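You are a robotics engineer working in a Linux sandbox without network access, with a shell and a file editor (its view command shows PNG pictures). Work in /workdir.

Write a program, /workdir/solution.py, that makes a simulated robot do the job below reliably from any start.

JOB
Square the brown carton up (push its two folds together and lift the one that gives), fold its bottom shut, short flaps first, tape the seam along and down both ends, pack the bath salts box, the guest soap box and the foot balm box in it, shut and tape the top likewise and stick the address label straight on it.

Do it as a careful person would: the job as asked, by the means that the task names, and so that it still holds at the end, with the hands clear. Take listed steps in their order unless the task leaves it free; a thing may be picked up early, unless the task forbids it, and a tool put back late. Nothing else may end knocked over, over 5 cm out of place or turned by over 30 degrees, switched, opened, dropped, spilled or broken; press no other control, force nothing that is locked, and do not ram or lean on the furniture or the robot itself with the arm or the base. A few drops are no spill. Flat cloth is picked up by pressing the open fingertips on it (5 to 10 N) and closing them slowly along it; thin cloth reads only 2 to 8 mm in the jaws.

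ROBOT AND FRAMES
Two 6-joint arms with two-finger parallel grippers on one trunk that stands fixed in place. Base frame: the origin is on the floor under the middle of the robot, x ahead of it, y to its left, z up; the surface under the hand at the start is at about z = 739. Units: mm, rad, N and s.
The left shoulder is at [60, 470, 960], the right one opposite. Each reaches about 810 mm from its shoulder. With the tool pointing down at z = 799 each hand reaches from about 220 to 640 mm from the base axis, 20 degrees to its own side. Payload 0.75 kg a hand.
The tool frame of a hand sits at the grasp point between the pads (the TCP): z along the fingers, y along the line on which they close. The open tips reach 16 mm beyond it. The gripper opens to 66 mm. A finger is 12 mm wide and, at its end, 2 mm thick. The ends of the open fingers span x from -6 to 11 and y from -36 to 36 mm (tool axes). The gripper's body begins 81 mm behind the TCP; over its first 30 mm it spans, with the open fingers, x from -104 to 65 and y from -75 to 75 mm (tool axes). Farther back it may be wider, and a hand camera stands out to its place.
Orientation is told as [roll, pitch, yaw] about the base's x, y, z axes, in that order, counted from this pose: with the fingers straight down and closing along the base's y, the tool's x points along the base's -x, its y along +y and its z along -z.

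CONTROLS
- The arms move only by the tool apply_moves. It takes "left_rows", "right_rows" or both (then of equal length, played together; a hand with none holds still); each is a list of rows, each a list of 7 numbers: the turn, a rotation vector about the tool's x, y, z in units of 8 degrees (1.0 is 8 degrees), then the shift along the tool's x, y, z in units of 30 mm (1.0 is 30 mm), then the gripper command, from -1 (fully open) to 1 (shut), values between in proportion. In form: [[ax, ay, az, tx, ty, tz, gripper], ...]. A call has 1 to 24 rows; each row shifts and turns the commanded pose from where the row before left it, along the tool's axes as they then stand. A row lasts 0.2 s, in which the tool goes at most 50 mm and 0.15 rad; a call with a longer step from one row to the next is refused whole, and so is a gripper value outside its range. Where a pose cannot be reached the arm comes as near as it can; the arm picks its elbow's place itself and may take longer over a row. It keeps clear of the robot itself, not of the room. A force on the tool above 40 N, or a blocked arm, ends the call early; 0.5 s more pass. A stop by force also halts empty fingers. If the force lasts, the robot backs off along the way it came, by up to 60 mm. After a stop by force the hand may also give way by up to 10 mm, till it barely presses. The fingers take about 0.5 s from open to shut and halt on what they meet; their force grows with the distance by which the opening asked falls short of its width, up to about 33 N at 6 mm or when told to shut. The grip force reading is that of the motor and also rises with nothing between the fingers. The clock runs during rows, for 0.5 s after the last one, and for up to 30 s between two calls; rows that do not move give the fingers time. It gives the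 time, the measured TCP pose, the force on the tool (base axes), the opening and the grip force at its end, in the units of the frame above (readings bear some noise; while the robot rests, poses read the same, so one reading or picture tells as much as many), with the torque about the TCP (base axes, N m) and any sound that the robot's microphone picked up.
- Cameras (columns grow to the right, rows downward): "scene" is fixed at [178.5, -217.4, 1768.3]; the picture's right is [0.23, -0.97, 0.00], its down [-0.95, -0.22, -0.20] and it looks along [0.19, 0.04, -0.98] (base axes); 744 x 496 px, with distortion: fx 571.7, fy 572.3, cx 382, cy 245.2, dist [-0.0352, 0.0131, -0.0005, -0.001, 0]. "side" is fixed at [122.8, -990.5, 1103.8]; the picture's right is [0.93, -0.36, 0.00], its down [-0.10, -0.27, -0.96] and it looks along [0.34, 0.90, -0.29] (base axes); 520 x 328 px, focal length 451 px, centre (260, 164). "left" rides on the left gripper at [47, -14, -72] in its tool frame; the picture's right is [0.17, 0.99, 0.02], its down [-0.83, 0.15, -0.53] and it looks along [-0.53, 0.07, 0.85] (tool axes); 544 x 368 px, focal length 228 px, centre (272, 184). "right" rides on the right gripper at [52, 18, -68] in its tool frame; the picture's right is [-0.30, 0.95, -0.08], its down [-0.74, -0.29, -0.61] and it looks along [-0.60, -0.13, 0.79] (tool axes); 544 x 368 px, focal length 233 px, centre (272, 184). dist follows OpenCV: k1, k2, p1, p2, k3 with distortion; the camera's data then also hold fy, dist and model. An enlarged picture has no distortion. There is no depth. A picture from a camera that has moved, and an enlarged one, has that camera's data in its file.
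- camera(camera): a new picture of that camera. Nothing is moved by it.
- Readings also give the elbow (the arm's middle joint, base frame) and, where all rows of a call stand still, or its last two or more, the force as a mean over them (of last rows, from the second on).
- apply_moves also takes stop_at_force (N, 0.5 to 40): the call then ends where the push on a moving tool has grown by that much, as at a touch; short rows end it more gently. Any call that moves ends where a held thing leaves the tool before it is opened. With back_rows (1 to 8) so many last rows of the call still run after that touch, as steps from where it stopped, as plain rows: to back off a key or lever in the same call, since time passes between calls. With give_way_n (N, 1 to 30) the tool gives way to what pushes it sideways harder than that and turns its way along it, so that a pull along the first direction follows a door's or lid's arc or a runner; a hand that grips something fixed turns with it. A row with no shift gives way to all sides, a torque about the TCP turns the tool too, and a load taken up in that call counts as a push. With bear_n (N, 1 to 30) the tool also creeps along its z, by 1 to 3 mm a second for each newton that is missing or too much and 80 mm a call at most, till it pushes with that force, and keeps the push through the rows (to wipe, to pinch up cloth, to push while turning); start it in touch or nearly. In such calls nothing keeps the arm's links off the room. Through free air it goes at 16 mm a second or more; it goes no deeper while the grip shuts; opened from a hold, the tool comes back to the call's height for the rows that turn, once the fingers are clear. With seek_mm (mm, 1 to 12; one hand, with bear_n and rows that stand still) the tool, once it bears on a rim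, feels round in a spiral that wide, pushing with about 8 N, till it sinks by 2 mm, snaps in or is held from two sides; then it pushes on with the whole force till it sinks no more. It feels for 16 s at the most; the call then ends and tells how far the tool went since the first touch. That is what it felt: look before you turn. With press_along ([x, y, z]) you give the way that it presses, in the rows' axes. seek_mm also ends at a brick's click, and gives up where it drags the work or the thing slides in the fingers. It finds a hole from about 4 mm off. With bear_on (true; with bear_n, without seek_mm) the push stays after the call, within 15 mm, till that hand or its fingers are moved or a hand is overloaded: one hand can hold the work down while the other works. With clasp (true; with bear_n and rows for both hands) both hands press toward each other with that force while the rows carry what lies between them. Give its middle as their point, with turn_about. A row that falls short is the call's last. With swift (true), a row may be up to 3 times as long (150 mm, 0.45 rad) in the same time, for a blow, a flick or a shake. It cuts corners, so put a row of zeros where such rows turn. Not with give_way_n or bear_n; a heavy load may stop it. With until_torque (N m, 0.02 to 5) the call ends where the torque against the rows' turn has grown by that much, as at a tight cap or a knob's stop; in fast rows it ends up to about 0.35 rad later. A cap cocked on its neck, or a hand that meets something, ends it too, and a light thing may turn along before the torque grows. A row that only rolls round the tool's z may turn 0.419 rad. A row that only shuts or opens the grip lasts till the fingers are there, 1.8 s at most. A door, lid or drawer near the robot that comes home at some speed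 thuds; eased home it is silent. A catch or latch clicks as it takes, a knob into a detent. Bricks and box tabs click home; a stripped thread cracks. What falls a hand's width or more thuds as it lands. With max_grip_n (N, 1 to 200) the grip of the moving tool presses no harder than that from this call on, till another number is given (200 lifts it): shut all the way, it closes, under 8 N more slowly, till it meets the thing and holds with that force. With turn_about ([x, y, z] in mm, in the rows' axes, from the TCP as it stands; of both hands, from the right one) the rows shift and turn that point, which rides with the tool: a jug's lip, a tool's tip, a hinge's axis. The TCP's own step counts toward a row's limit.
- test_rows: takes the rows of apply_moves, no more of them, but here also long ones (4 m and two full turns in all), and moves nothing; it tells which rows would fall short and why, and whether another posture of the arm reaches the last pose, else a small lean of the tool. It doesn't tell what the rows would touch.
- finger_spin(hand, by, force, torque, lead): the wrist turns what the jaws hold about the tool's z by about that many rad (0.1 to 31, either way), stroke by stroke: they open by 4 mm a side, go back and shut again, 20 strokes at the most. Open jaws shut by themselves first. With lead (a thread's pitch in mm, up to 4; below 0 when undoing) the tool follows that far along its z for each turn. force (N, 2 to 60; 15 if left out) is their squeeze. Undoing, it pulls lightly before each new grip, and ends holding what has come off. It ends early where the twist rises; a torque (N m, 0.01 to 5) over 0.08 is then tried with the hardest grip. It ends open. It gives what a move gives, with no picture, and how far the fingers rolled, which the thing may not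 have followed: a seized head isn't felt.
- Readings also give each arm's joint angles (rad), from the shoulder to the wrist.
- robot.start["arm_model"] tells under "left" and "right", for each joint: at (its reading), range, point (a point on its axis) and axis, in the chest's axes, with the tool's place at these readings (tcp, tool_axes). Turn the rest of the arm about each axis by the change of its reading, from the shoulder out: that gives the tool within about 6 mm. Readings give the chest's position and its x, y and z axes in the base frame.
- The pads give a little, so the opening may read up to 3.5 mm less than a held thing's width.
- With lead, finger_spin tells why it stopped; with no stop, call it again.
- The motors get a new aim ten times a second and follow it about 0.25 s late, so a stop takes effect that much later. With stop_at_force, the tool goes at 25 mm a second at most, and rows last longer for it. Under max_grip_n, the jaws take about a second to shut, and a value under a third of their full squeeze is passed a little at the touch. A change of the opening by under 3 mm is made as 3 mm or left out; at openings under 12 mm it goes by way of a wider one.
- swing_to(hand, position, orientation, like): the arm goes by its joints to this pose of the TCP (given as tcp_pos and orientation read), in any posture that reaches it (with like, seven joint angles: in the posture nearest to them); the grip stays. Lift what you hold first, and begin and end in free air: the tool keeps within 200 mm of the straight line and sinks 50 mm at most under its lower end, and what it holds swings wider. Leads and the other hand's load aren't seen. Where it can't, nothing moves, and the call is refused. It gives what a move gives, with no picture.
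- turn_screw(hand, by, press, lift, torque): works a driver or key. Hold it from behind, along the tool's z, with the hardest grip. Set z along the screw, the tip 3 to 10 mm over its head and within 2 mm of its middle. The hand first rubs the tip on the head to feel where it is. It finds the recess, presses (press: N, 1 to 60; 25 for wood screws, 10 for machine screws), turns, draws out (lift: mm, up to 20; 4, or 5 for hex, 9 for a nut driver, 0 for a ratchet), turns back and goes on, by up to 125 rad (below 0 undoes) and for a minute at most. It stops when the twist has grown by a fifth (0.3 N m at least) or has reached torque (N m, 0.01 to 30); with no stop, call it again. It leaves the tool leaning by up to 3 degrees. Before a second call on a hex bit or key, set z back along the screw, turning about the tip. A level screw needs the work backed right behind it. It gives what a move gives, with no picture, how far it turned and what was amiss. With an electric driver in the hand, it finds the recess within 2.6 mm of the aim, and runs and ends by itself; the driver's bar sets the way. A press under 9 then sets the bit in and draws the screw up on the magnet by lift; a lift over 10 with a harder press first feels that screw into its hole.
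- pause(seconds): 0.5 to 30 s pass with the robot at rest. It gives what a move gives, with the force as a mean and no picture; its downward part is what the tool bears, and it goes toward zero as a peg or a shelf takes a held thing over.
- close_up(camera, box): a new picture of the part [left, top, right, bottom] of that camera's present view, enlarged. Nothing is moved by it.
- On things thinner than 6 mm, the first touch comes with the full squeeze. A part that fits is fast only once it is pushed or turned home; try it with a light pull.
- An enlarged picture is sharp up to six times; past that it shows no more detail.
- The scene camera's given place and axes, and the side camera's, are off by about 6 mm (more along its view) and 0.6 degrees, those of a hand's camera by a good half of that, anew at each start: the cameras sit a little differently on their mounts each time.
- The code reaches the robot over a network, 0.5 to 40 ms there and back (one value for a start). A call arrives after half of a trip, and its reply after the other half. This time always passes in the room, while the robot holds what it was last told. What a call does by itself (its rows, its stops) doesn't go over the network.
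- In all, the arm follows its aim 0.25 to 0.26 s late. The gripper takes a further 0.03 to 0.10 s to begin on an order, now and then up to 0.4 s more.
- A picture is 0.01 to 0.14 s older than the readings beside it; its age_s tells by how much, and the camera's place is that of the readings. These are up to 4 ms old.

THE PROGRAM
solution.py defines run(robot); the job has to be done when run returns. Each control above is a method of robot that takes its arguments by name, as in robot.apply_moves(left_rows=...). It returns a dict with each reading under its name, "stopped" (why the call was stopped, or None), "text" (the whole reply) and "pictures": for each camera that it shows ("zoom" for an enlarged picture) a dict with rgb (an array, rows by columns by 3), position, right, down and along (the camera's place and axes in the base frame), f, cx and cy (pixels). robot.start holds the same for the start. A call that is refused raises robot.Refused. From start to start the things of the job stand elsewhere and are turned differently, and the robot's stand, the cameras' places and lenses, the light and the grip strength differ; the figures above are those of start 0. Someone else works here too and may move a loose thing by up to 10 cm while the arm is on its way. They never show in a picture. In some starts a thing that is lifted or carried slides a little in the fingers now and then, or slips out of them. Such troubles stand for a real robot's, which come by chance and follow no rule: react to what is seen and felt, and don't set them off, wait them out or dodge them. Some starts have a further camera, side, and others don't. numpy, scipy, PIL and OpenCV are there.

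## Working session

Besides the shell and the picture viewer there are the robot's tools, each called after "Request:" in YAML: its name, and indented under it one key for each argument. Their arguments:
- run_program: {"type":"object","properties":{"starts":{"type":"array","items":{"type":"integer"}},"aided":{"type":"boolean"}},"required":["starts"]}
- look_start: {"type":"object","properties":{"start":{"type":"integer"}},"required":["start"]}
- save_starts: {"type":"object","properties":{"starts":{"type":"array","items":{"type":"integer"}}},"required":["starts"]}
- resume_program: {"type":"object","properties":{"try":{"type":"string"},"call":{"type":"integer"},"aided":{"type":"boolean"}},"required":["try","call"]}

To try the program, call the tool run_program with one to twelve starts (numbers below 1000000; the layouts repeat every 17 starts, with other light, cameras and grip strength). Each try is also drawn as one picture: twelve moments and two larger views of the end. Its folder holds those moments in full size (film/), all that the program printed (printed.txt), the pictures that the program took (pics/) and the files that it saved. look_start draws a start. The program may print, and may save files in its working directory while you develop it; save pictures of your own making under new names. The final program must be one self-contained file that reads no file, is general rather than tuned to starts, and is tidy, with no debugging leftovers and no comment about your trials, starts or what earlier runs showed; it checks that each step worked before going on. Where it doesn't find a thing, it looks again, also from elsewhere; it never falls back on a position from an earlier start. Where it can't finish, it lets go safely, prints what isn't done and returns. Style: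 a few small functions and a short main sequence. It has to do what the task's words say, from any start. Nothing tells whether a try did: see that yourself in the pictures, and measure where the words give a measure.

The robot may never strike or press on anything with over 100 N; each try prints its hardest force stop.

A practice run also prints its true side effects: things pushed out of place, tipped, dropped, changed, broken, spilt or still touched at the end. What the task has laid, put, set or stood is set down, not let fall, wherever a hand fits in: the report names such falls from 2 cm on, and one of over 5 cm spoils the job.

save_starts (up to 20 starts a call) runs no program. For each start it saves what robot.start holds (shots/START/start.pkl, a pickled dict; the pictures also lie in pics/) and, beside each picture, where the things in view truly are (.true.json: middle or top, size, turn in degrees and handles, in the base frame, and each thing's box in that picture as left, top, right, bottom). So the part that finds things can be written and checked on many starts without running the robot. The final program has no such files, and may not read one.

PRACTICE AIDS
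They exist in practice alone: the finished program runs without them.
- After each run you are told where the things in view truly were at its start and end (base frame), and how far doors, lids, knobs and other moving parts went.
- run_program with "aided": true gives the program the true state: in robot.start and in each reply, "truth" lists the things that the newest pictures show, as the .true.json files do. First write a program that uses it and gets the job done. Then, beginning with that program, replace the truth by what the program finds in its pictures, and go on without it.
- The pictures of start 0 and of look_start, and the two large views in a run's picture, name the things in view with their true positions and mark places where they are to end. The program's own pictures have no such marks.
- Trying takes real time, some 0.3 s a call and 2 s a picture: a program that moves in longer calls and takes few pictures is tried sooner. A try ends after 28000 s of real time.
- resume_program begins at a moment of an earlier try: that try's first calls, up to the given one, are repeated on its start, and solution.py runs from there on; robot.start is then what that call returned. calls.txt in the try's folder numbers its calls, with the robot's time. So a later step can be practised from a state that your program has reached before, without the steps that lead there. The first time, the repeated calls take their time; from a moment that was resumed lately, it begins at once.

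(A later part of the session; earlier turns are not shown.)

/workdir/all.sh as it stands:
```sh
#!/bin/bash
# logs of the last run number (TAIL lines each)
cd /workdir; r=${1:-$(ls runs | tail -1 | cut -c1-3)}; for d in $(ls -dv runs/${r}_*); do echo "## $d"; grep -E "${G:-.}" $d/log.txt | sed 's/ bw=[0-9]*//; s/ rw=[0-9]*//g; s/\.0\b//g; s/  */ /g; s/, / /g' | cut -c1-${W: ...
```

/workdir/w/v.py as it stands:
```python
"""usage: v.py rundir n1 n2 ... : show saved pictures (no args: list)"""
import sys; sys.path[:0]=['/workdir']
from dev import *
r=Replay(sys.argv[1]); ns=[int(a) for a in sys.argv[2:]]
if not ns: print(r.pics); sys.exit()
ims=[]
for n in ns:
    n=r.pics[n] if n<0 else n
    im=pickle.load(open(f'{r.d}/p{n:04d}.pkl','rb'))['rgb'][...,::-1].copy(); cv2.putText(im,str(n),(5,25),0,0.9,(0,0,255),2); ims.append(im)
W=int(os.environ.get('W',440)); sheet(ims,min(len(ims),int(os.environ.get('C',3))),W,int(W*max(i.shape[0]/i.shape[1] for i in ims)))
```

Request:
resume_program:
  try: "081_start0"
  call: 311
  aided: true

```text
start 0: the program ran to its end; ended at 543 s after 13 calls; force stops 0; side effects: gift carton back bottom is still touched; gift carton front bottom is still touched; gift gun is still touched; picture: runs/082_start0/film.png
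truly, at the start (base frame, mm): brown carton middle [380.0, -240.0, 741.0], turned -55.0 degrees; bath salts box middle [356.0, 133.0, 757.0], turned 112.0 degrees; brown carton inside top [344.0, -265.0, 817.0], turned -55.0 degrees; guest soap box middle [286.0, -2.0, 753.0], turned -20.0 degrees; foot balm box middle [250.0, 121.0, 755.0], turned -87.0 degrees; address label middle [499.0, 56.0, 814.0], turned -52.0 degrees; brown carton back bottom flap middle [393.0, -413.0, 750.0], turned to 0.0 degrees (shut 90.0, open 0.0); label feeder middle [519.0, 72.0, 776.0], turned -52.0 degrees; brown carton back wall middle [466.0, -363.0, 750.0], turned to 178.0 degrees (shut 90.0, open 0.0); brown carton right bottom flap middle [416.0, -440.0, 743.0], turned to -0.0 degrees (shut 90.0, open 0.0); brown carton front bottom flap middle [307.0, -290.0, 741.0], turned to 0.0 degrees (shut 90.0, open 0.0); brown carton left bottom flap middle [290.0, -259.0, 747.0], turned to 0.0 degrees (shut 90.0, open 0.0); brown carton left top flap middle [430.0, -162.0, 747.0], turned to 0.0 degrees (shut 90.0, open 0.0); brown carton left wall middle [360.0, -211.0, 747.0], turned to 2.0 degrees (shut 90.0, open 0.0); brown carton back top flap middle [539.0, -312.0, 750.0], turned to 0.0 degrees (shut 90.0, open 0.0); brown carton front top flap middle [453.0, -189.0, 741.0], turned to 0.0 degrees (shut 90.0, open 0.0)
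truly, at the end (base frame, mm): brown carton middle [367.0, -242.0, 865.0], turned -44.0 degrees; bath salts box middle [356.0, 133.0, 757.0], turned 112.0 degrees; brown carton inside top [421.0, -187.0, 910.0], turned -44.0 degrees; guest soap box middle [379.0, 299.0, 753.0], turned 180.0 degrees; foot balm box middle [250.0, 121.0, 755.0], turned -87.0 degrees; address label middle [499.0, 56.0, 814.0], turned -52.0 degrees; brown carton left bottom flap middle [369.0, -139.0, 912.0], turned to 90.1 degrees (shut 90.0, open 0.0); brown carton left wall middle [342.0, -112.0, 865.0], turned to 87.5 degrees (shut 90.0, open 0.0); red tape gun middle [549.0, -315.0, 1044.0], turned 134.0 degrees; brown carton front bottom flap middle [394.0, -215.0, 916.0], turned to 90.3 degrees (shut 90.0, open 0.0); brown carton back bottom flap middle [452.0, -163.0, 916.0], turned to 90.3 degrees (shut 90.0, open 0.0); brown carton back wall middle [478.0, -136.0, 865.0], turned to 92.5 degrees (shut 90.0, open 0.0); brown carton left top flap middle [342.0, -111.0, 780.0], turned to -0.2 degrees (shut 90.0, open 0.0); brown carton right bottom flap middle [477.0, -239.0, 912.0], turned to 90.2 degrees (shut 90.0, open 0.0); brown carton front top flap middle [367.0, -243.0, 776.0], turned to -0.6 degrees (shut 90.0, open 0.0); brown carton right wall middle [504.0, -266.0, 865.0], turned to 87.5 degrees (shut 90.0, open 0.0)
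truly, parts that move: brown carton back bottom flap turns from 90 (shut) to 0 (open) degrees: 0 at the start, 0 to 90.3 on the way, 90.3 at the end; brown carton back wall turns from 90 (shut) to 0 (open) degrees: 178 at the start, 92.5 to 178 on the way, 92.5 at the end; brown carton right bottom flap turns from 90 (shut) to 0 (open) degrees: -0 at the start, -0 to 90.2 on the way, 90.2 at the end; brown carton front bottom flap turns from 90 (shut) to 0 (open) degrees: 0 at the start, 0 to 90.3 on the way, 90.3 at the end; brown carton left bottom flap turns from 90 (shut) to 0 (open) degrees: 0 at the start, 0 to 90.2 on the way, 90.1 at the end; brown carton left top flap turns from 90 (shut) to 0 (open) degrees: 0 at the start, -0.2 to 0 on the way, -0.2 at the end; brown carton left wall turns from 90 (shut) to 0 (open) degrees: 2 at the start, 2 to 87.5 on the way, 87.5 at the end; brown carton back top flap turns from 90 (shut) to 0 (open) degrees: 0 at the start, 0 to 0 on the way, 0 at the end
```

```bash
cd /workdir && TAIL=50 W=200 ./all.sh; W=520 python3 w/v.py 082_start0 -3 -2 -1
```

```text
## runs/082_start0
[312] [135 22 -46] [140.3 -1.9 15.7] [ 0.8 -1.6 0.7] M -2.8 21.8 | [[368 -242 865] -44 90]
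[313] [120 22 -46] [127.3 -1.3 15.9] [ 0.9 -1.9 0.9] M -2.7 21.8 | [[368 -242 865] -44 90]
[314] [110 22 -46] [127.8 -4.5 11.8] [ 1.2 -3.7 0.6] M -5.4 21.8 | [[367 -242 865] -44 90]
[315] STOP ['heard: rip']
[315] [106 22 -46] [127.5 -5.6 11. ] [ 1.5 -4. 0.3] M -6.4 21.8 | [[367 -242 865] -44 90]
[317] [106 38 -46] [126.8 -5.1 27. ] [ 1.6 -4. 0.5] M -5.9 21.8 | [[367 -242 865] -44 90]
[318] [106 54 -46] [127.3 -4. 40.1] [ 1.9 -4.4 0.2] M -6.3 21.8 | [[367 -242 866] -44 90]
[320] STOP ['heard: rip']
[320] [114 66 -46] [119.5 -1.1 58.9] [ 0.6 -1.9 0.4] M -2.1 21.8 | [[367 -242 865] -44 90]
[321] [110 75 -40] [113.9 1. 71.1] [ 1. -1.5 0.5] M -0 21.8 | [[367 -242 865] -44 90]
[322] [ 94 70 -35] [98.3 -1. 65.7] [ 0.6 -1.7 1.3] M 0.3 21.8 | [[367 -242 865] -44 90]
[323] STOP ['heard: rip']
[323] [ 85 51 -20] [82.4 1.7 61.3] [ 1.1 0.5 -0.1] M 5 21.8 | [[367 -242 865] -44 90]
[324] END t 542.8 real 21
```

View /workdir/w/a.png

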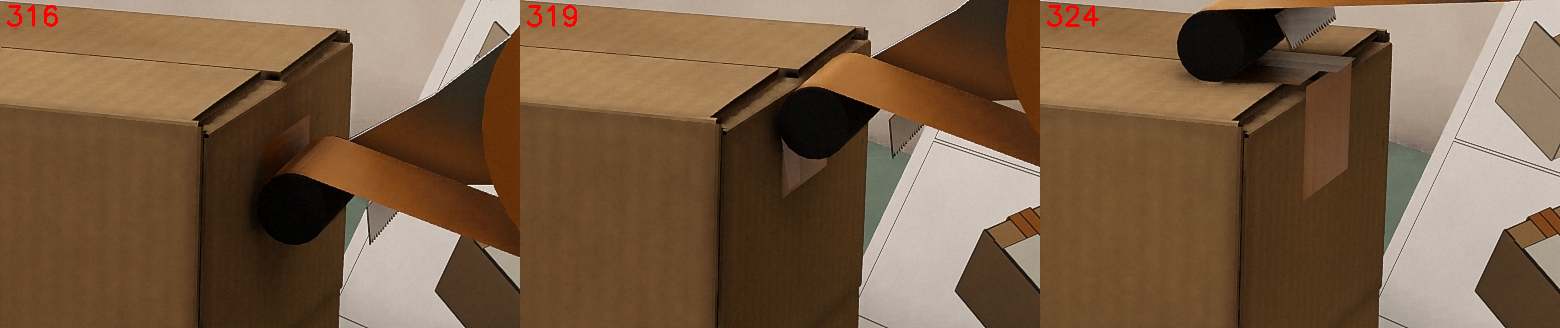

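```bash
cd /workdir && wc -l src/*.py dev.py && cat src/a1_geom.py src/a2_solids.py src/b_arms.py
```

```text
  174 src/a1_geom.py
   49 src/a2_solids.py
  186 src/b_arms.py
  184 src/c1_sight.py
   39 src/c2_carton.py
  132 src/c3_find.py
   67 src/d_calibrate.py
   96 src/e_cell.py
   95 src/f_boxes.py
  217 src/g_square.py
  166 src/h_flaps.py
  129 src/i_tape.py
   98 dev.py
 1632 total
import collections
import contextlib
import itertools
import re

import cv2
import numpy as np
from scipy import ndimage, optimize
from scipy.spatial.transform import Rotation

X, Y, Z = np.eye(3)
HANDS = ("left", "right")


class Failed(Exception):
    """A step of the job could not be done."""


# ---------------------------------------------------------------- geometry (mm, degrees)

def turn(axis, degrees):
    return Rotation.from_rotvec(np.radians(degrees) * np.asarray(axis, float)).as_matrix()


def rotvec(R):
    return np.degrees(Rotation.from_matrix(R).as_rotvec())


def norm(v):
    return float(np.linalg.norm(v))


def unit(v):
    return np.asarray(v, float) / norm(v)


def sin(degrees):
    return np.sin(np.radians(degrees))


def cos(degrees):
    return np.cos(np.radians(degrees))


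def heading(degrees):
    return np.array([cos(degrees), sin(degrees), 0.0])


def bearing(v):
    return float(np.degrees(np.arctan2(v[1], v[0])))


def wrap(degrees, period=360):
    return (degrees + period / 2) % period - period / 2


def leaning(toward, tilt, roll=0):
    """Tool axes with the fingers tilted from straight down toward a level direction."""
    z = sin(tilt) * toward - cos(tilt) * Z
    x = -cos(tilt) * toward - sin(tilt) * Z
    return np.column_stack([x, np.cross(z, x), z]) @ turn(Z, roll)


def tips_at(point, R):
    """The tool pose that puts the fingertips on a point."""
    return np.asarray(point, float) - R @ TIP, R


def shifted(pose, by):
    return pose[0] + by, pose[1]


def between(a, b, t):
    return a[0] + t * (b[0] - a[0]), a[1] @ turn(rotvec(a[1].T @ b[1]), t)


# ---------------------------------------------------------------- the arms' kinematics

TIP = np.array([2.5, 0, 16])
SHOULDER = {"left": np.array([60.0, 470, 960]), "right": np.array([60.0, -470, 960])}
LIMITS = np.array([[-175, 175], [-104, 70], [2, 178], [-175, 175], [-105, 126], [-175, 175]])


def about_y(a):
    return np.array([[cos(a), 0, sin(a)], [0, 1, 0], [-sin(a), 0, cos(a)]])


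def about_z(a):
    return np.array([[cos(a), -sin(a), 0], [sin(a), cos(a), 0], [0, 0, 1]])


def outward(hand, point):
    """The level direction from a shoulder to a point."""
    return heading(bearing(point - SHOULDER[hand]))


def forward(hand, q):
    upper = about_z(q[0]) @ about_y(q[1])
    lower = upper @ about_y(q[2])
    R = lower @ about_z(q[3]) @ about_y(q[4]) @ about_z(q[5])
    return SHOULDER[hand] + upper @ [60, 0, 300] + 300 * lower[:, 2] + 200 * R[:, 2], R


def postures(hand, pose):
    """Both sets of joint angles that give a tool pose; none where it is too far."""
    d = pose[0] - 200 * pose[1][:, 2] - SHOULDER[hand]
    upper, crook = np.hypot(60, 300), bearing([300, 60])
    if norm(d) > 598:
        return []
    bend = np.degrees(np.arccos(max(-1, (d @ d - upper ** 2 - 300 ** 2) / (600 * upper))))
    lift = bearing([d[2], norm(d[:2])]) - bearing([upper + 300 * cos(bend), 300 * sin(bend)]) - crook
    M = (about_z(bearing(d)) @ about_y(lift + bend + crook)).T @ pose[1]
    nod = np.degrees(np.arccos(np.clip(M[2, 2], -1, 1)))
    return [np.array([bearing(d), lift, bend + crook, bearing(s * M[:2, 2]), s * nod,
                      bearing([-s * M[2, 0], s * M[2, 1]])]) for s in (1, -1)]


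def eased(hand, pose, length=580):
    """A pose, leaned about its fingertips as far as the arm's length asks for."""
    for tilt in range(0, 70, 2):
        leaned = tips_at(pose[0] + pose[1] @ TIP, turn(np.cross(outward(hand, pose[0]), Z), tilt) @ pose[1])
        if norm(leaned[0] - 200 * leaned[1][:, 2] - SHOULDER[hand]) < length:
            break
    return leaned


def nearest(hand, pose, q):
    """The joint angles for a pose that lie nearest to q; None where it is too far."""
    return min((q + wrap(o - q) for o in postures(hand, pose)), key=lambda o: norm(o - q), default=None)


def nudged(hand, pose, q, by):
    """Where a pose that rides on the hand gets to when the joints turn on from q."""
    (p0, R0), (p1, R1) = forward(hand, q), forward(hand, q + by)
    return p1 + R1 @ R0.T @ (pose[0] - p0), R1 @ R0.T @ pose[1]


def leeway(q):
    """Degrees left to the nearest joint limit, or to a wrist too straight to steer."""
    return float(min(*(q - LIMITS[:, 0]), *(LIMITS[:, 1] - q), abs(q[4]) - 12))


def follow(hand, q, path):
    """The joint angles at the end of a path begun at q, and the least leeway on it."""
    least, a = leeway(q), forward(hand, q)
    for b in path:
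        n = int(max(norm(b[0] - a[0]) / 20, norm(rotvec(a[1].T @ b[1])) / 6)) + 1
        for k in range(1, n + 1):
            q = nearest(hand, between(a, b, k / n), q)
            if q is None:
                return q, -180
            least = min(least, leeway(q))
        a = b
    return q, least


def best_posture(hand, path):
    """The posture in which to begin a path, and the leeway that it keeps."""
    rated = [(q, follow(hand, q, path[1:])[1]) for q in postures(hand, path[0])]
    return max(rated, key=lambda r: min(r[1], 25) - abs(r[0][3]) / 30, default=(None, -180))


def place_with_wrist(hand, q, point):
    """Joint angles that bring the tool to a point with the wrist joints as in q."""
    q = q.copy()
    for _ in range(8):
        p = forward(hand, q)[0]
        if norm(point - p) < 0.1:
            break
        J = np.column_stack([forward(hand, q + e)[0] - p for e in 0.1 * np.eye(6)[:3]]) * 10
        q[:3] += np.clip(np.linalg.solve(J.T @ J + 0.01 * np.eye(3), J.T @ (point - p)), -10, 10)
        q[2] = np.clip(q[2], 30, 170)
    return q


# ---------------------------------------------------------------- solids, as lists of blocks

def block(origin, R, low, high):
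    low, high = np.asarray(low, float), np.asarray(high, float)
    return origin + R @ (low + high) / 2, R, np.abs(high - low) / 2


def finger_blocks(pose, width):
    slices = (4, 16, 8, 5), (-14, 4, 14, 11), (-34, -14, 21, 18), (-75, -34, 29, 22)
    return [block(*pose, [-x, s * width / 2, low], [x, s * (width / 2 + y), high])
            for low, high, x, y in slices for s in (1, -1)]


def body_blocks(hand, pose):
    """The gripper's body with its cameras, the wrist and the forearm."""
    parts = (([-30, -75, -100], [30, 75, -77]), ([-112, -26, -138], [15, 26, -95]),
             ([15, -28, -105], [65, 28, -66]), ([-36, -36, -225], [36, 36, -125]))
    blocks = [block(*pose, *part) for part in parts]
    for q in postures(hand, pose)[:1]:
        blocks.append(block(pose[0] - 200 * pose[1][:, 2], about_z(q[0]) @ about_y(q[1] + q[2]),
                            [-30, -30, -300], [30, 30, 20]))
    return blocks


def gaps(some, others):
    """How far each block is at least from each of the others; below 0 they overlap."""
    ca, Ra, ha = (np.array(v)[:, None] for v in zip(*some))
    cb, Rb, hb = (np.array(v)[None] for v in zip(*others))
    A, B = np.broadcast_arrays(Ra.swapaxes(-1, -2), Rb.swapaxes(-1, -2))
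    across = np.cross(A[:, :, :, None], B[:, :, None]).reshape(*A.shape[:2], 9, 3) + 1e-9
    axes = np.concatenate([A, B, across / np.linalg.norm(across, axis=-1, keepdims=True)], axis=2)
    spans = sum((np.abs(axes @ R) * h[:, :, None]).sum(-1) for R, h in ((Ra, ha), (Rb, hb)))
    return (np.abs((axes * (ca - cb)[:, :, None]).sum(-1)) - spans).max(-1)


def hand_blocks(hand, pose, width=66):
    return finger_blocks(pose, width) + body_blocks(hand, pose)


def gap(some, others):
    return float(gaps(some, others).min()) if some and others else np.inf


def corners(blocks):
    return np.array([c + R @ (h * s) for c, R, h in blocks for s in itertools.product((1, -1), repeat=3)])


TRUNK = [block(np.zeros(3), np.eye(3), [-200, -600, 600], [172, 600, 842])]


# ---------------------------------------------------------------- moving

DOWN = np.diag([-1.0, 1, -1])


class Arms:
    """Moves the two hands and keeps the books on what they were last told."""

    def __init__(self, robot):
        self.robot, self.now, self.sounds = robot, robot.start, []
        self.grip, self.load = {h: -1.0 for h in HANDS}, {h: 0 for h in HANDS}
        self.offsets = {h: np.zeros(6) for h in HANDS}
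        self.aim, self.sent, self.rising, self.unsure = {}, {}, {}, set()
        self.take_stock(*HANDS)

    def call(self, control, **arguments):
        reply = getattr(self.robot, control)(**arguments)
        if "left_tcp_pos" in reply:
            self.now = reply
        self.sounds += re.findall(r"rip|snap|thud", " ".join(re.findall(r"heard.*", reply["text"])))
        return reply

    def take_stock(self, *hands):
        for hand in hands:
            self.aim[hand], self.sent[hand], self.rising[hand] = self.pose(hand), self.reading(hand), 0
        self.unsure.update(hands)

    def reading(self, hand):
        R = Rotation.from_euler("xyz", self.now[hand + "_orientation"]).as_matrix()
        return np.array(self.now[hand + "_tcp_pos"]), R @ DOWN

    def joints(self, hand):
        q = np.degrees(self.now[hand + "_joint angles"])[[0, 1, 3, 4, 5, 6]]
        return q * ([-1, 1, 1, -1, 1, -1] if hand == "left" else 1) + self.offsets[hand]

    def pose(self, hand):
        return nudged(hand, self.reading(hand), self.joints(hand) - self.offsets[hand], self.offsets[hand])

    def tips(self, hand):
        p, R = self.pose(hand)
        return p + R @ TIP

    def width(self, hand):
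        return self.now[hand + "_grip_width"]

    def as_read(self, hand, way):
        """What the arm has to be told in order to go truly through these poses."""
        joints, told = [self.joints(hand)], []
        for pose in [self.aim[hand]] + way:
            joints.append(joints[-1] if (q := nearest(hand, pose, joints[-1])) is None else q)
        for pose, before, q in zip(way, joints[1:], joints[2:]):
            self.rising[hand] = np.clip(self.rising[hand] + (before - q) / 0.15, 0, 1)
            told.append(nudged(hand, pose, q, friction_lead(hand, q, self.rising[hand], self.load[hand]) - self.offsets[hand]))
        return told

    def play(self, ways, **options):
        """Send lists of poses, a row for each. Tells whether all of them were run."""
        count = max(map(len, ways.values()))
        told = {h: [self.sent[h]] + self.as_read(h, w + w[-1:] * (count - len(w))) for h, w in ways.items()}
        parts = [max(row_count(w[i], w[i + 1], 49, 8.5) for w in told.values()) for i in range(count)]
        told = {h: w[:1] + [between(a, b, (k + 1) / n) for a, b, n in zip(w, w[1:], parts) for k in range(n)]
                for h, w in told.items()}
        for i in range(0, sum(parts), 24):
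            rows = {h + "_rows": [np.r_[rotvec(a[1].T @ b[1]) / 8, a[1].T @ (b[0] - a[0]) / 30, self.grip[h]].tolist()
                                  for a, b in zip(w[i:i + 24], w[i + 1:])] for h, w in told.items()}
            reply = self.call("apply_moves", **rows, **options)
            short = re.search(r"(left|right) hand out of reach.*?row (\d+)", reply["text"])
            self.sent.update({h: w[i + int(short[2]) if short else min(i + 24, sum(parts))] for h, w in told.items()})
            if reply["stopped"] or short:
                self.aim.update({h: self.pose(h) for h in ways})
                self.take_stock(*(HANDS if reply["stopped"] else [short[1]]))
                return False
        self.aim.update({h: w[-1] for h, w in ways.items()})
        if "bear_n" in options:
            self.take_stock(*ways)
        return True

    def move(self, left=None, right=None, speed=150, rest=0, **options):
        """Take one hand or both in straight lines through a pose or a list of poses."""
        paths = as_paths(left, right)
        ways = {h: [self.aim[h]] for h in paths}
        for i in range(max(map(len, paths.values()))):
            legs = {h: (ways[h][-1], p[min(i, len(p) - 1)]) for h, p in paths.items()}
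            n = max(row_count(a, b, speed / 5, min(8, speed / 15)) for a, b in legs.values())
            for h, (a, b) in legs.items():
                ways[h] += [between(a, b, k / n) for k in range(1, n + 1)]
        return self.play({h: w[1:] + w[-1:] * rest for h, w in ways.items()}, **options)

    def shift(self, left=None, right=None, **options):
        return self.move(**{h: shifted(self.aim[h], by) for h, by in zip(HANDS, (left, right))
                            if by is not None}, **options)

    def settle(self, left=None, right=None, within=2.0, pressing=np.zeros(3), tries=4, **options):
        """Aim past what the soft joints leave undone till the hands are as wanted, but for the way they press."""
        goals = {h: p[0] for h, p in as_paths(left, right).items()}
        for _ in range(tries):
            lags = {h: (np.eye(3) - np.outer(pressing, pressing)) @ (p - self.pose(h)[0]) for h, (p, _) in goals.items()}
            fixes = {h: (self.aim[h][0] + lag * min(1, 25 / norm(lag)), goals[h][1] @ self.pose(h)[1].T @ self.aim[h][1])
                     for h, lag in lags.items() if norm(lag) > within}
            if not fixes or not self.move(**fixes, **options):
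                break

    def arrive(self, left=None, right=None, within=2.0, **options):
        """Move, and settle on the last poses."""
        if not self.move(left, right, **options):
            raise Failed("an arm was stopped on its way")
        self.settle(**{h: path[-1] for h, path in as_paths(left, right).items()}, within=within)

    def leading(self, hand, pose):
        """A pose plus the lead by which the aim now runs ahead of the hand."""
        p, R = self.pose(hand)
        return pose[0] + self.aim[hand][0] - p, self.aim[hand][1] @ R.T @ pose[1]

    def track(self, left=None, right=None, speed=100):
        """Follow paths under load, pose by pose, making up for what the joints give."""
        paths = as_paths(left, right)
        return all(self.move(**{h: self.leading(h, pose) for h, pose in zip(paths, poses)}, speed=speed)
                   for poses in zip(*paths.values()))

    def bear(self, hand, force):
        """Press straight down, till the hand is moved again."""
        self.play({hand: [self.aim[hand]] * 10}, bear_n=force, bear_on=True, press_along=(-self.reading(hand)[1][2]).tolist())

    def jaws(self, rest=3, force=200, **widths):
        self.grip.update({h: 1 - w / 33 for h, w in widths.items()})
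        return self.play({h: [self.aim[h]] * (1 + rest) for h in widths}, max_grip_n=force)

    def reach(self, left=None, right=None, height=1060, **widths):
        """Go through free air to where paths begin, in postures that suit the whole paths."""
        self.grip.update({h[:-6]: 1 - w / 33 for h, w in widths.items()})
        goals = {h: best_posture(h, path) for h, path in as_paths(left, right).items()}
        if min(room for _, room in goals.values()) < 0:
            raise Failed("a place is out of reach")
        if not any(self.play({h: swing(h, self.joints(h), q, height, 0.5 if self.load[h] else 1) + [forward(h, q)] * 2
                               for h, (q, _) in goals.items()}) for _ in range(3)):
            raise Failed("an arm was stopped on its way")
        for hand in self.unsure & set(goals):
            p, R = self.sent[hand]
            with contextlib.suppress(self.robot.Refused):
                self.call("swing_to", hand=hand, position=p.tolist(), like=list(self.now[hand + "_joint angles"]),
                          orientation=Rotation.from_matrix(R @ DOWN).as_euler("xyz").tolist())
                self.unsure.remove(hand)


def friction_lead(hand, q, rising, load):
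    """Degrees by which the joints' aims have to run ahead, by what they bear and the way that each last turned."""
    elbow = 60 * cos(q[1]) + 300 * sin(q[1])
    levers = elbow + 300 * sin(q[1] + q[2]) + (forward(hand, q)[0] - SHOULDER[hand]) @ heading(q[0]) / 2
    strain = np.array([1, (levers + elbow) / 1000, (levers - 1.5 * elbow) / 450, 1, 1, 1])
    return (strain * ([0.12, -0.35, 0.05, 0.1, 0.12, 0.1] - rising * [0.24, 1.65, 0.7, 0.2, 0.4, 0.2])
            - load * (0.16 + 0.1 * rising) * [0, 1, 0, 0, 0, 0])


def swing(hand, q, goal, height, pace):
    """Poses that lead up, across and down from one posture to another, turning the wrist while high."""
    way, ends = [q], [forward(hand, q)[0], forward(hand, goal)[0]]
    high = [SHOULDER[hand] + outward(hand, p) * np.clip(norm((p - SHOULDER[hand])[:2]), 330, 500)
            + Z * (max(height, p[2]) - SHOULDER[hand][2]) for p in ends]
    for point, wrist in (high[0], q[3:]), (high[1], goal[3:]), (ends[1], goal[3:]):
        p, w = forward(hand, q)[0], q[3:].copy()
        steps = np.linspace(0, 1, int(max(norm(point - p) / 10, np.abs(wrist - w).sum() / 3)) + 2)[1:]
        steerable = np.cumsum((np.abs(w[1] + steps * (wrist[1] - w[1])) > 20) + 0.001)
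        for t, twist in zip(steps, steerable / steerable[-1]):
            q = place_with_wrist(hand, np.r_[q[:3], w + [twist, t, t] * (wrist - w)], p + t * (point - p))
            way.append(q)
    return thinned(hand, way + [goal], pace)


def as_paths(left, right):
    return {h: [p] if isinstance(p, tuple) else list(p) for h, p in zip(HANDS, (left, right)) if p is not None}


def thinned(hand, way, pace):
    """As few poses of a fine joint path as a row's limits allow."""
    kept = way[:1]
    for q, ahead in zip(way, way[1:]):
        if row_count(forward(hand, kept[-1]), forward(hand, ahead), 46 * pace, 8 * pace) > 1 or np.abs(ahead - kept[-1]).max() > 14 * pace:
            kept.append(q)
    return [forward(hand, q) for q in kept[1:] + way[-1:]]


def row_count(a, b, step, angle):
    return int(max(norm(b[0] - a[0]) / step, norm(rotvec(a[1].T @ b[1])) / angle)) + 1
```

```bash
cd /workdir && cat src/h_flaps.py src/i_tape.py
```

```text
# ---------------------------------------------------------------- folding the flaps

FRONT, RIGHT, BACK, LEFT = range(4)


def standing(cell, x, y, yaw, corner=90, flaps=(0,) * 8):
    """The carton on its open lower flaps or, once these are shut, on its bottom."""
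    height = HALF_HEIGHT[0] + (CARD / 2 if flaps[4] else FLAP)
    return Carton(np.array([x, y, cell.table + height]), about_z(yaw), corner, tuple(flaps))


def working_room(cell):
    return [block(*standing(cell, *cell.workplace)[:2], [-170, -110, -130], [170, 110, 130])]


def hinge(carton, side):
    """The frame of an upper flap's hinge: x along it, y inward, z up."""
    middle, R, half = carton.blocks()[3 * side]
    return middle + half[2] * R[:, 2], R


def flap_angle(view, carton, side):
    """The angle at which a flap's fluted edge shows; the old one where it doesn't."""
    (origin, R), old = hinge(carton, side), carton.flaps[side]
    angles, along = np.arange(old - 30, min(old + 30, 100)), np.arange(-60, 61, 2) * (1 if side % 2 else 1.5)
    edge = origin + along[:, None] * R[:, 0] + FLAP * (sin(angles)[:, None] * R[:, 1] + cos(angles)[:, None] * Z)[:, None]
    tone = np.log(sample(view.bright, view.pixels(edge)) + 0.08)
    flutes = np.percentile(np.abs(tone[:, 2:] - tone[:, :-2]), 50, axis=1) * (1 - np.abs(angles - old) / 200)
    return angles[flutes.argmax()] if flutes.max() > 0.07 else old


def see_standing(cell, *expected):
    """Find the standing carton again, with the angles of its upper flaps; some are expected anew as (side, angle)."""
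    old = cell.carton
    view = cell.eyes.around(old.middle, 260)
    mask = view.mask(BROWN)

    def model(x):
        return standing(cell, *x[:4], (*x[4:], *old.flaps[4:]))

    x = np.array([*old.middle[:2], old.yaw, old.corner, *(dict(expected).get(i, old.flaps[i]) for i in range(4))])
    shut = x[4] == x[6] == 90
    for reaches in (30, 12), (20, 8), (8, 4):
        x, seen = fit(lambda x: [(view, view.pose, model(x).blocks(), mask)], x, [30, 30, 10, 6] + [0.01 if shut else 6] * 4, reaches, inner=True)
        x[4:] = [90 if shut else flap_angle(view, model(x), side) for side in range(4)]
    cell.carton = model(x)
    assert seen[0] > 0.5  # DEV
    cell.angles("seen", x, seen * 100, tcarton(cell)[0] if cell.truth else "")  # DEV
    return cell.carton


def pinch_pose(frame, axes, angle, radius=44):
    R = turn(frame[1][:, 0], -angle)
    return eased("right", tips_at(frame[0] + radius * R @ Z, R @ axes))


def on_flap(frame, angle, off=0):
    """The point on a flap's outer face at which a finger pushes it."""
    radius = np.interp(angle, [20, 90, 120], [58, 44, 36])
    return frame[0] + frame[1] @ turn(X, -angle) @ [0, -CARD / 2 - off, radius]


def astride(frame, axes, point, width=66):
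    """The upright hand astride a hinge, with the tip of its outer finger on a point."""
    return eased("right", tips_at(point + width / 2 * frame[1][:, 1], axes))


def across(carton, side):
    """The upright right hand with its jaws across a flap."""
    return about_z(carton.yaw + carton.corner * (side % 2)) @ DOWN


def bend_flap(cell, side, angle):
    """Turn a flap in a pinch; it springs back about half way."""
    frame, axes, begin = hinge(cell.carton, side), across(cell.carton, side), cell.carton.flaps[side]
    arc = [pinch_pose(frame, axes, a) for a in np.linspace(begin, angle, 5)]
    cell.reach(right=[pinch_pose(frame, axes, begin, 100)] + arc, right_width=50, height=1020)
    cell.arrive(right=arc[0])
    cell.jaws(right=0)
    arc = [shifted(pose, -6 * Z) for pose in arc]
    cell.move(right=arc, speed=100, rest=25)
    cell.move(right=arc[3:1:-1], speed=100)
    cell.jaws(right=66)
    cell.move(right=pinch_pose(frame, axes, 0, 110))
    see_standing(cell, (side, (begin + angle) / 2))


def push_short_flaps(cell):
    """Push the short flaps down in turn, while the other hand keeps the light carton from sliding."""
    near, far, axes = hinge(cell.carton, LEFT), hinge(cell.carton, RIGHT), across(cell.carton, RIGHT)
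    steps = {side: [(begin, 12)] + [(a, 0) for a in (*np.linspace(begin, 96, 6), 112)]
             for side, begin in enumerate(cell.carton.flaps)}
    left = [eased("left", tips_at(on_flap(near, *step), leaning(near[1][:, 1], 40))) for step in steps[LEFT]]
    right = [astride(far, axes, on_flap(far, *step), 50) for step in steps[RIGHT]]
    cell.reach([eased("left", shifted(left[0], 45 * Z))] + left, [shifted(right[0], 45 * Z)] + right, height=1020, left_width=0, right_width=50)
    cell.move(left[:2], right[:2], speed=80)
    cell.move(right=right[2:-1], speed=60)
    cell.angles(near[1].T @ (cell.tips("left") - near[0]), far[1].T @ (cell.tips("right") - far[0]) - 25 * Y)  # DEV
    for pose in left[2:-1]:  # DEV
        cell.move(pose, speed=60)  # DEV
        cell.angles(near[1].T @ (cell.tips("left") - near[0]), far[1].T @ (cell.tips("right") - far[0]) - 25 * Y)  # DEV
    cell.move(shifted(left[-1], -15 * Z), right[-1], speed=60, rest=25)
    cell.angles(near[1].T @ (cell.tips("left") - near[0]), far[1].T @ (cell.tips("right") - far[0]) - 25 * Y)  # DEV
    cell.move(left[-2:2:-1] + [eased("left", shifted(left[3], 50 * Z))], right[-2:2:-1] + [shifted(right[3], 50 * Z)], speed=100)
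    cell.park("left")
    see_standing(cell, (LEFT, 62), (RIGHT, 62))


def crease(cell, side):
    """Squeeze a short flap toward its wall, so far that it stays level afterwards."""
    frame, axes = hinge(cell.carton, side), across(cell.carton, side)

    def pose(inward, height, width=66):
        return astride(frame, axes, frame[0] + frame[1] @ [0, inward, height], width)

    cell.reach(right=pose(-16, 100), right_width=66, height=1000)
    cell.arrive(right=pose(-16, 40))
    for step in (-15, 15, 66), (-13, -8, 66), (-6, -28, 66), (-2, -28, 44), (-2, -28, 20):
        cell.grip["right"] = 1 - step[2] / 33
        cell.track(right=pose(*step))
    cell.angles(cell.width("right"), frame[1].T @ (cell.tips("right") - frame[0]))  # DEV
    cell.call("pause", seconds=6)
    cell.grip["right"] = -1
    cell.move(right=[cell.leading("right", pose(-10, h)) for h in (-20, 110)], speed=60)
    see_standing(cell, (side, 92))


def hold_pose(carton, along=-80):
    """The open left hand on both long flaps."""
    return eased("left", tips_at(carton.at(along, 0, HALF_HEIGHT[0] + CARD), leaning(carton.axes[:, 0], 44)))


def fold_long_flaps(cell):
    """Push both long flaps down at once; the left hand, whose arm gives sideways, aims ahead. It ends holding both."""
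    far, near = hinge(cell.carton, BACK), hinge(cell.carton, FRONT)
    left = [eased("left", tips_at(far[0] + far[1] @ [14, *place], leaning(heading(cell.carton.yaw - 35), 62))) for place in
            ((-24, 105), (-16, 58), (-2, 58), (30, 57), (44, 55), (54, 50), (63, 42), (67, 28), (68, 8), (66, -20))]
    right = [tips_at(near[0] + near[1] @ [40, *place], leaning(near[1][:, 1], 40)) for place in
             ((-24, 105), (-16, 58), (-4, 58), (8, 57), (19, 55), (29, 51), (42, 41), (53, 27), (60, 8), (60, -12))]
    cell.reach(left + [hold_pose(cell.carton)], right, height=1020, left_width=0, right_width=66)
    cell.move(left[:3], right[:3], speed=70)  # DEV
    for poses in zip(left[3:], right[3:]):  # DEV
        cell.move(*poses, speed=70)  # DEV
        cell.angles(far[1].T @ (cell.tips("left") - far[0]), near[1].T @ (cell.tips("right") - near[0]))  # DEV
    cell.call("pause", seconds=8)
    cell.show()  # DEV
    hold = hold_pose(see_standing(cell, (FRONT, 90), (BACK, 90)))
    cell.shift(85 * Z, speed=80)
    cell.grip["left"] = -1
    cell.move([shifted(hold, h * Z) for h in (55, 4)], speed=80)
    cell.bear("left", 16)
    cell.shift(right=80 * Z)
    cell.angles("held", cell.carton.axes.T @ (cell.tips("left") - cell.carton.middle)); cell.show()  # DEV


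def fold_flaps(cell):
    for side in LEFT, RIGHT:
        bend_flap(cell, side, 45)
    push_short_flaps(cell)
    for side in LEFT, RIGHT:
        assert cell.carton.flaps[side] > 45
        crease(cell, side)
        assert cell.carton.flaps[side] > 75
    fold_long_flaps(cell)


# ---------------------------------------------------------------- taping

ORIGIN = np.zeros(3), np.eye(3)
HANDLE, NOSE, DROOP = np.array([-46, -18, -3]), np.array([154, -51, -29]), 42
END, TOP = LONG / 2 + CARD + 12, HALF_HEIGHT[0] + CARD + 12


def gun_grasp(gun, tilt, twist=0):
    return gun[0] + gun[1] @ HANDLE, gun[1] @ leaning(heading(twist), tilt, 180)


def gun_lift(gun, tilt, twist):
    """The hand's path from above the handle on; the gun turns in a light grip while its nose rests on the table."""
    grasp = gun_grasp(gun, tilt, twist)
    path = [shifted(grasp, -70 * grasp[1][:, 2]), grasp]
    for t, lift in (0.5, 0), (1, 0), (1, 90):
        lean = tilt + t * (min(tilt, 6) - tilt)
        place = gun[0] + gun[1] @ (NOSE + about_y(t * (DROOP - lean)) @ (HANDLE - NOSE)) + lift * Z
        beyond = max(0, norm((place - SHOULDER["right"])[:2]) - 560)
        path.append((place - t * beyond * outward("right", place), gun_grasp(gun, lean, twist)[1]))
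    return path


def plan_lift(cell, gun):
    def margins(path):
        yield from cell.margins("right", path, cell.obstacles("gun", "trunk"))
        yield gap(hand_blocks("right", path[1]), TRUNK) - 18

    return best((gun_lift(gun, tilt, twist) for tilt in (0, 10, 20, 28, 36, -12, -24) for twist in (0, 7, -7, 14, -14)),
                margins, 8, "grasp the tape gun")


def pick_gun(cell):
    for _ in range(4):
        cell.see_gun(cell.gun[0], 260)
        path = plan_lift(cell, cell.gun)
        cell.reach(right=path, right_width=66, height=1000)
        cell.arrive(right=path[1], speed=80)
        cell.jaws(right=0, force=12, rest=5)
        if cell.move(right=path[2:4], speed=80) and cell.jaws(right=0) and cell.move(right=path[4]) and 18 < cell.width("right") < 26:
            cell.gun_hold, cell.solids["gun"], cell.load["right"] = shifted(gun_grasp(ORIGIN, DROOP), [-10, 0, -4]), [], 4.3
            return
        cell.jaws(right=66)
        cell.move(right=path[4])
        cell.park("right")
    raise Failed("the tape gun could not be picked up")


def gun_at(carton, along, height, lean, aside=0):
    """The upright gun with its roller at a place by the seam; the lean is positive with the handle ahead."""
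    R = about_z(carton.yaw) @ about_y(-lean) @ np.column_stack([-Z, X, -Y])
    return carton.at(along, aside, height) - R @ ROLLER, R


def holding(cell, gun):
    """The pose of the right hand that brings the gun in it into a pose."""
    return carried(cell.gun_hold, ORIGIN, gun)


def see_held_gun(cell):
    """Measure how the gun sits in the fingers."""
    hand, before = cell.pose("right"), cell.gun_hold

    def hold(x):
        return before[0] + x[:3], turn(x[3:], 1) @ before[1]

    def blocks(x):
        gun = carried(ORIGIN, hold(x), hand)
        return ([block(*gun, [-150, -28, -15], [-28, -7, 15]), block(gun[0] + gun[1] @ ROLLER, gun[1] @ about_z(117), [0, 11, -24], [100, 12, 24])]
                + disc(gun, ROLL, 53, -24, 24, 9) + disc(gun, ROLLER, 12, -24, 24, 4))

    view = cell.eyes.look("scene", np.r_[corners(blocks(np.zeros(6))) + [40, 40, 0], corners(blocks(np.zeros(6))) - [40, 40, 0]])
    mask = view.mask(AMBER) | view.mask(RED)
    x, seen = max((fit(lambda x: [(view, view.pose, blocks(x), mask)], [0, 0, 0, 0, droop, 0], [5, 1.5, 4, 1, 8, 1], (20, 8, 4))
                   for droop in (0, -8, 8)), key=lambda result: result[1][0])
    cell.gun_hold = hold(x)
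    cell.dbg = view, blocks(x), mask  # DEV
    cell.say("hold", cell.gun_hold[0], rotvec(cell.gun_hold[1] @ leaning(X, 0, 180).T), seen * 100)  # DEV
    return seen[0] > 0.5


def roller_path(cell, steps):
    return [holding(cell, gun_at(cell.carton, *step)) for step in steps]


READY = [(END + 40, 40, -40)]
UP_AND_OVER = [(END + 6, 22, -40), (END - 15, 22, -40), (END - 14, 52, -40), (END - 14, TOP + 7, -40),
               (94, TOP + 4, -35), (85, TOP - 15, -20), (40, TOP - 15, 0)]
ALONG = [(-20, TOP - 15, 12), (-70, TOP - 15, 22)]
OVER_AND_DOWN = [(-108, TOP - 15, 40), (-END - 2, TOP - 12, 56), (-END + 4, 40, 62), (-END + 14, 36, 62), (-END + 14, -2, 62)]


def steady_pose(carton):
    """The left hand on the far flap, beside the gun's way."""
    return eased("left", tips_at(carton.at(0, 48, HALF_HEIGHT[0] + CARD), leaning(heading(carton.yaw - 45), 62)), 595)


def press_down(cell, pose, force):
    cell.move([shifted(pose, h * Z) for h in (30, 3)], speed=100)
    cell.bear("left", force)


def roll(cell, steps):
    for step in steps:  # DEV
        cell.move(right=roller_path(cell, [step]), speed=50)  # DEV
        T = tgun(cell); cell.angles(np.array(step), cell.carton.axes.T @ (T[0] + T[1] @ ROLLER - cell.carton.middle), cell.carton.axes.T @ rotvec(T[1] @ gun_at(cell.carton, *step)[1].T), "M", 10 * cell.carton.axes[:, 1] @ cell.now["right_moment"], cell.width("right"))  # DEV


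def tape_seam(cell):
    cell.reach(right=roller_path(cell, READY + UP_AND_OVER + ALONG + OVER_AND_DOWN), height=1080)
    cell.bear("left", 16)
    see_standing(cell)
    see_held_gun(cell)
    roll(cell, UP_AND_OVER)
    cell.zoom("side", cell.carton.at(110, 0, 30), 130)  # DEV
    steady = steady_pose(cell.carton)
    away = shifted(steady, 40 * Z + 130 * heading(cell.carton.yaw + 135))
    cell.grip["left"] = 1
    cell.move([shifted(cell.aim["left"], 40 * Z), away])
    see_held_gun(cell)
    roll(cell, ALONG)
    press_down(cell, steady, 14)
    see_held_gun(cell)
    roll(cell, OVER_AND_DOWN)
    cell.zoom("side", cell.carton.at(-110, 0, 30), 130)  # DEV
    roll(cell, [(-END + 8, -2, 50), (-END + 8, -2, 40), (-END + 8, -2, 34), (-END - 30, 5, 40), (-END - 60, 30, 40)])
    cell.move([shifted(steady, 30 * Z), away])
```

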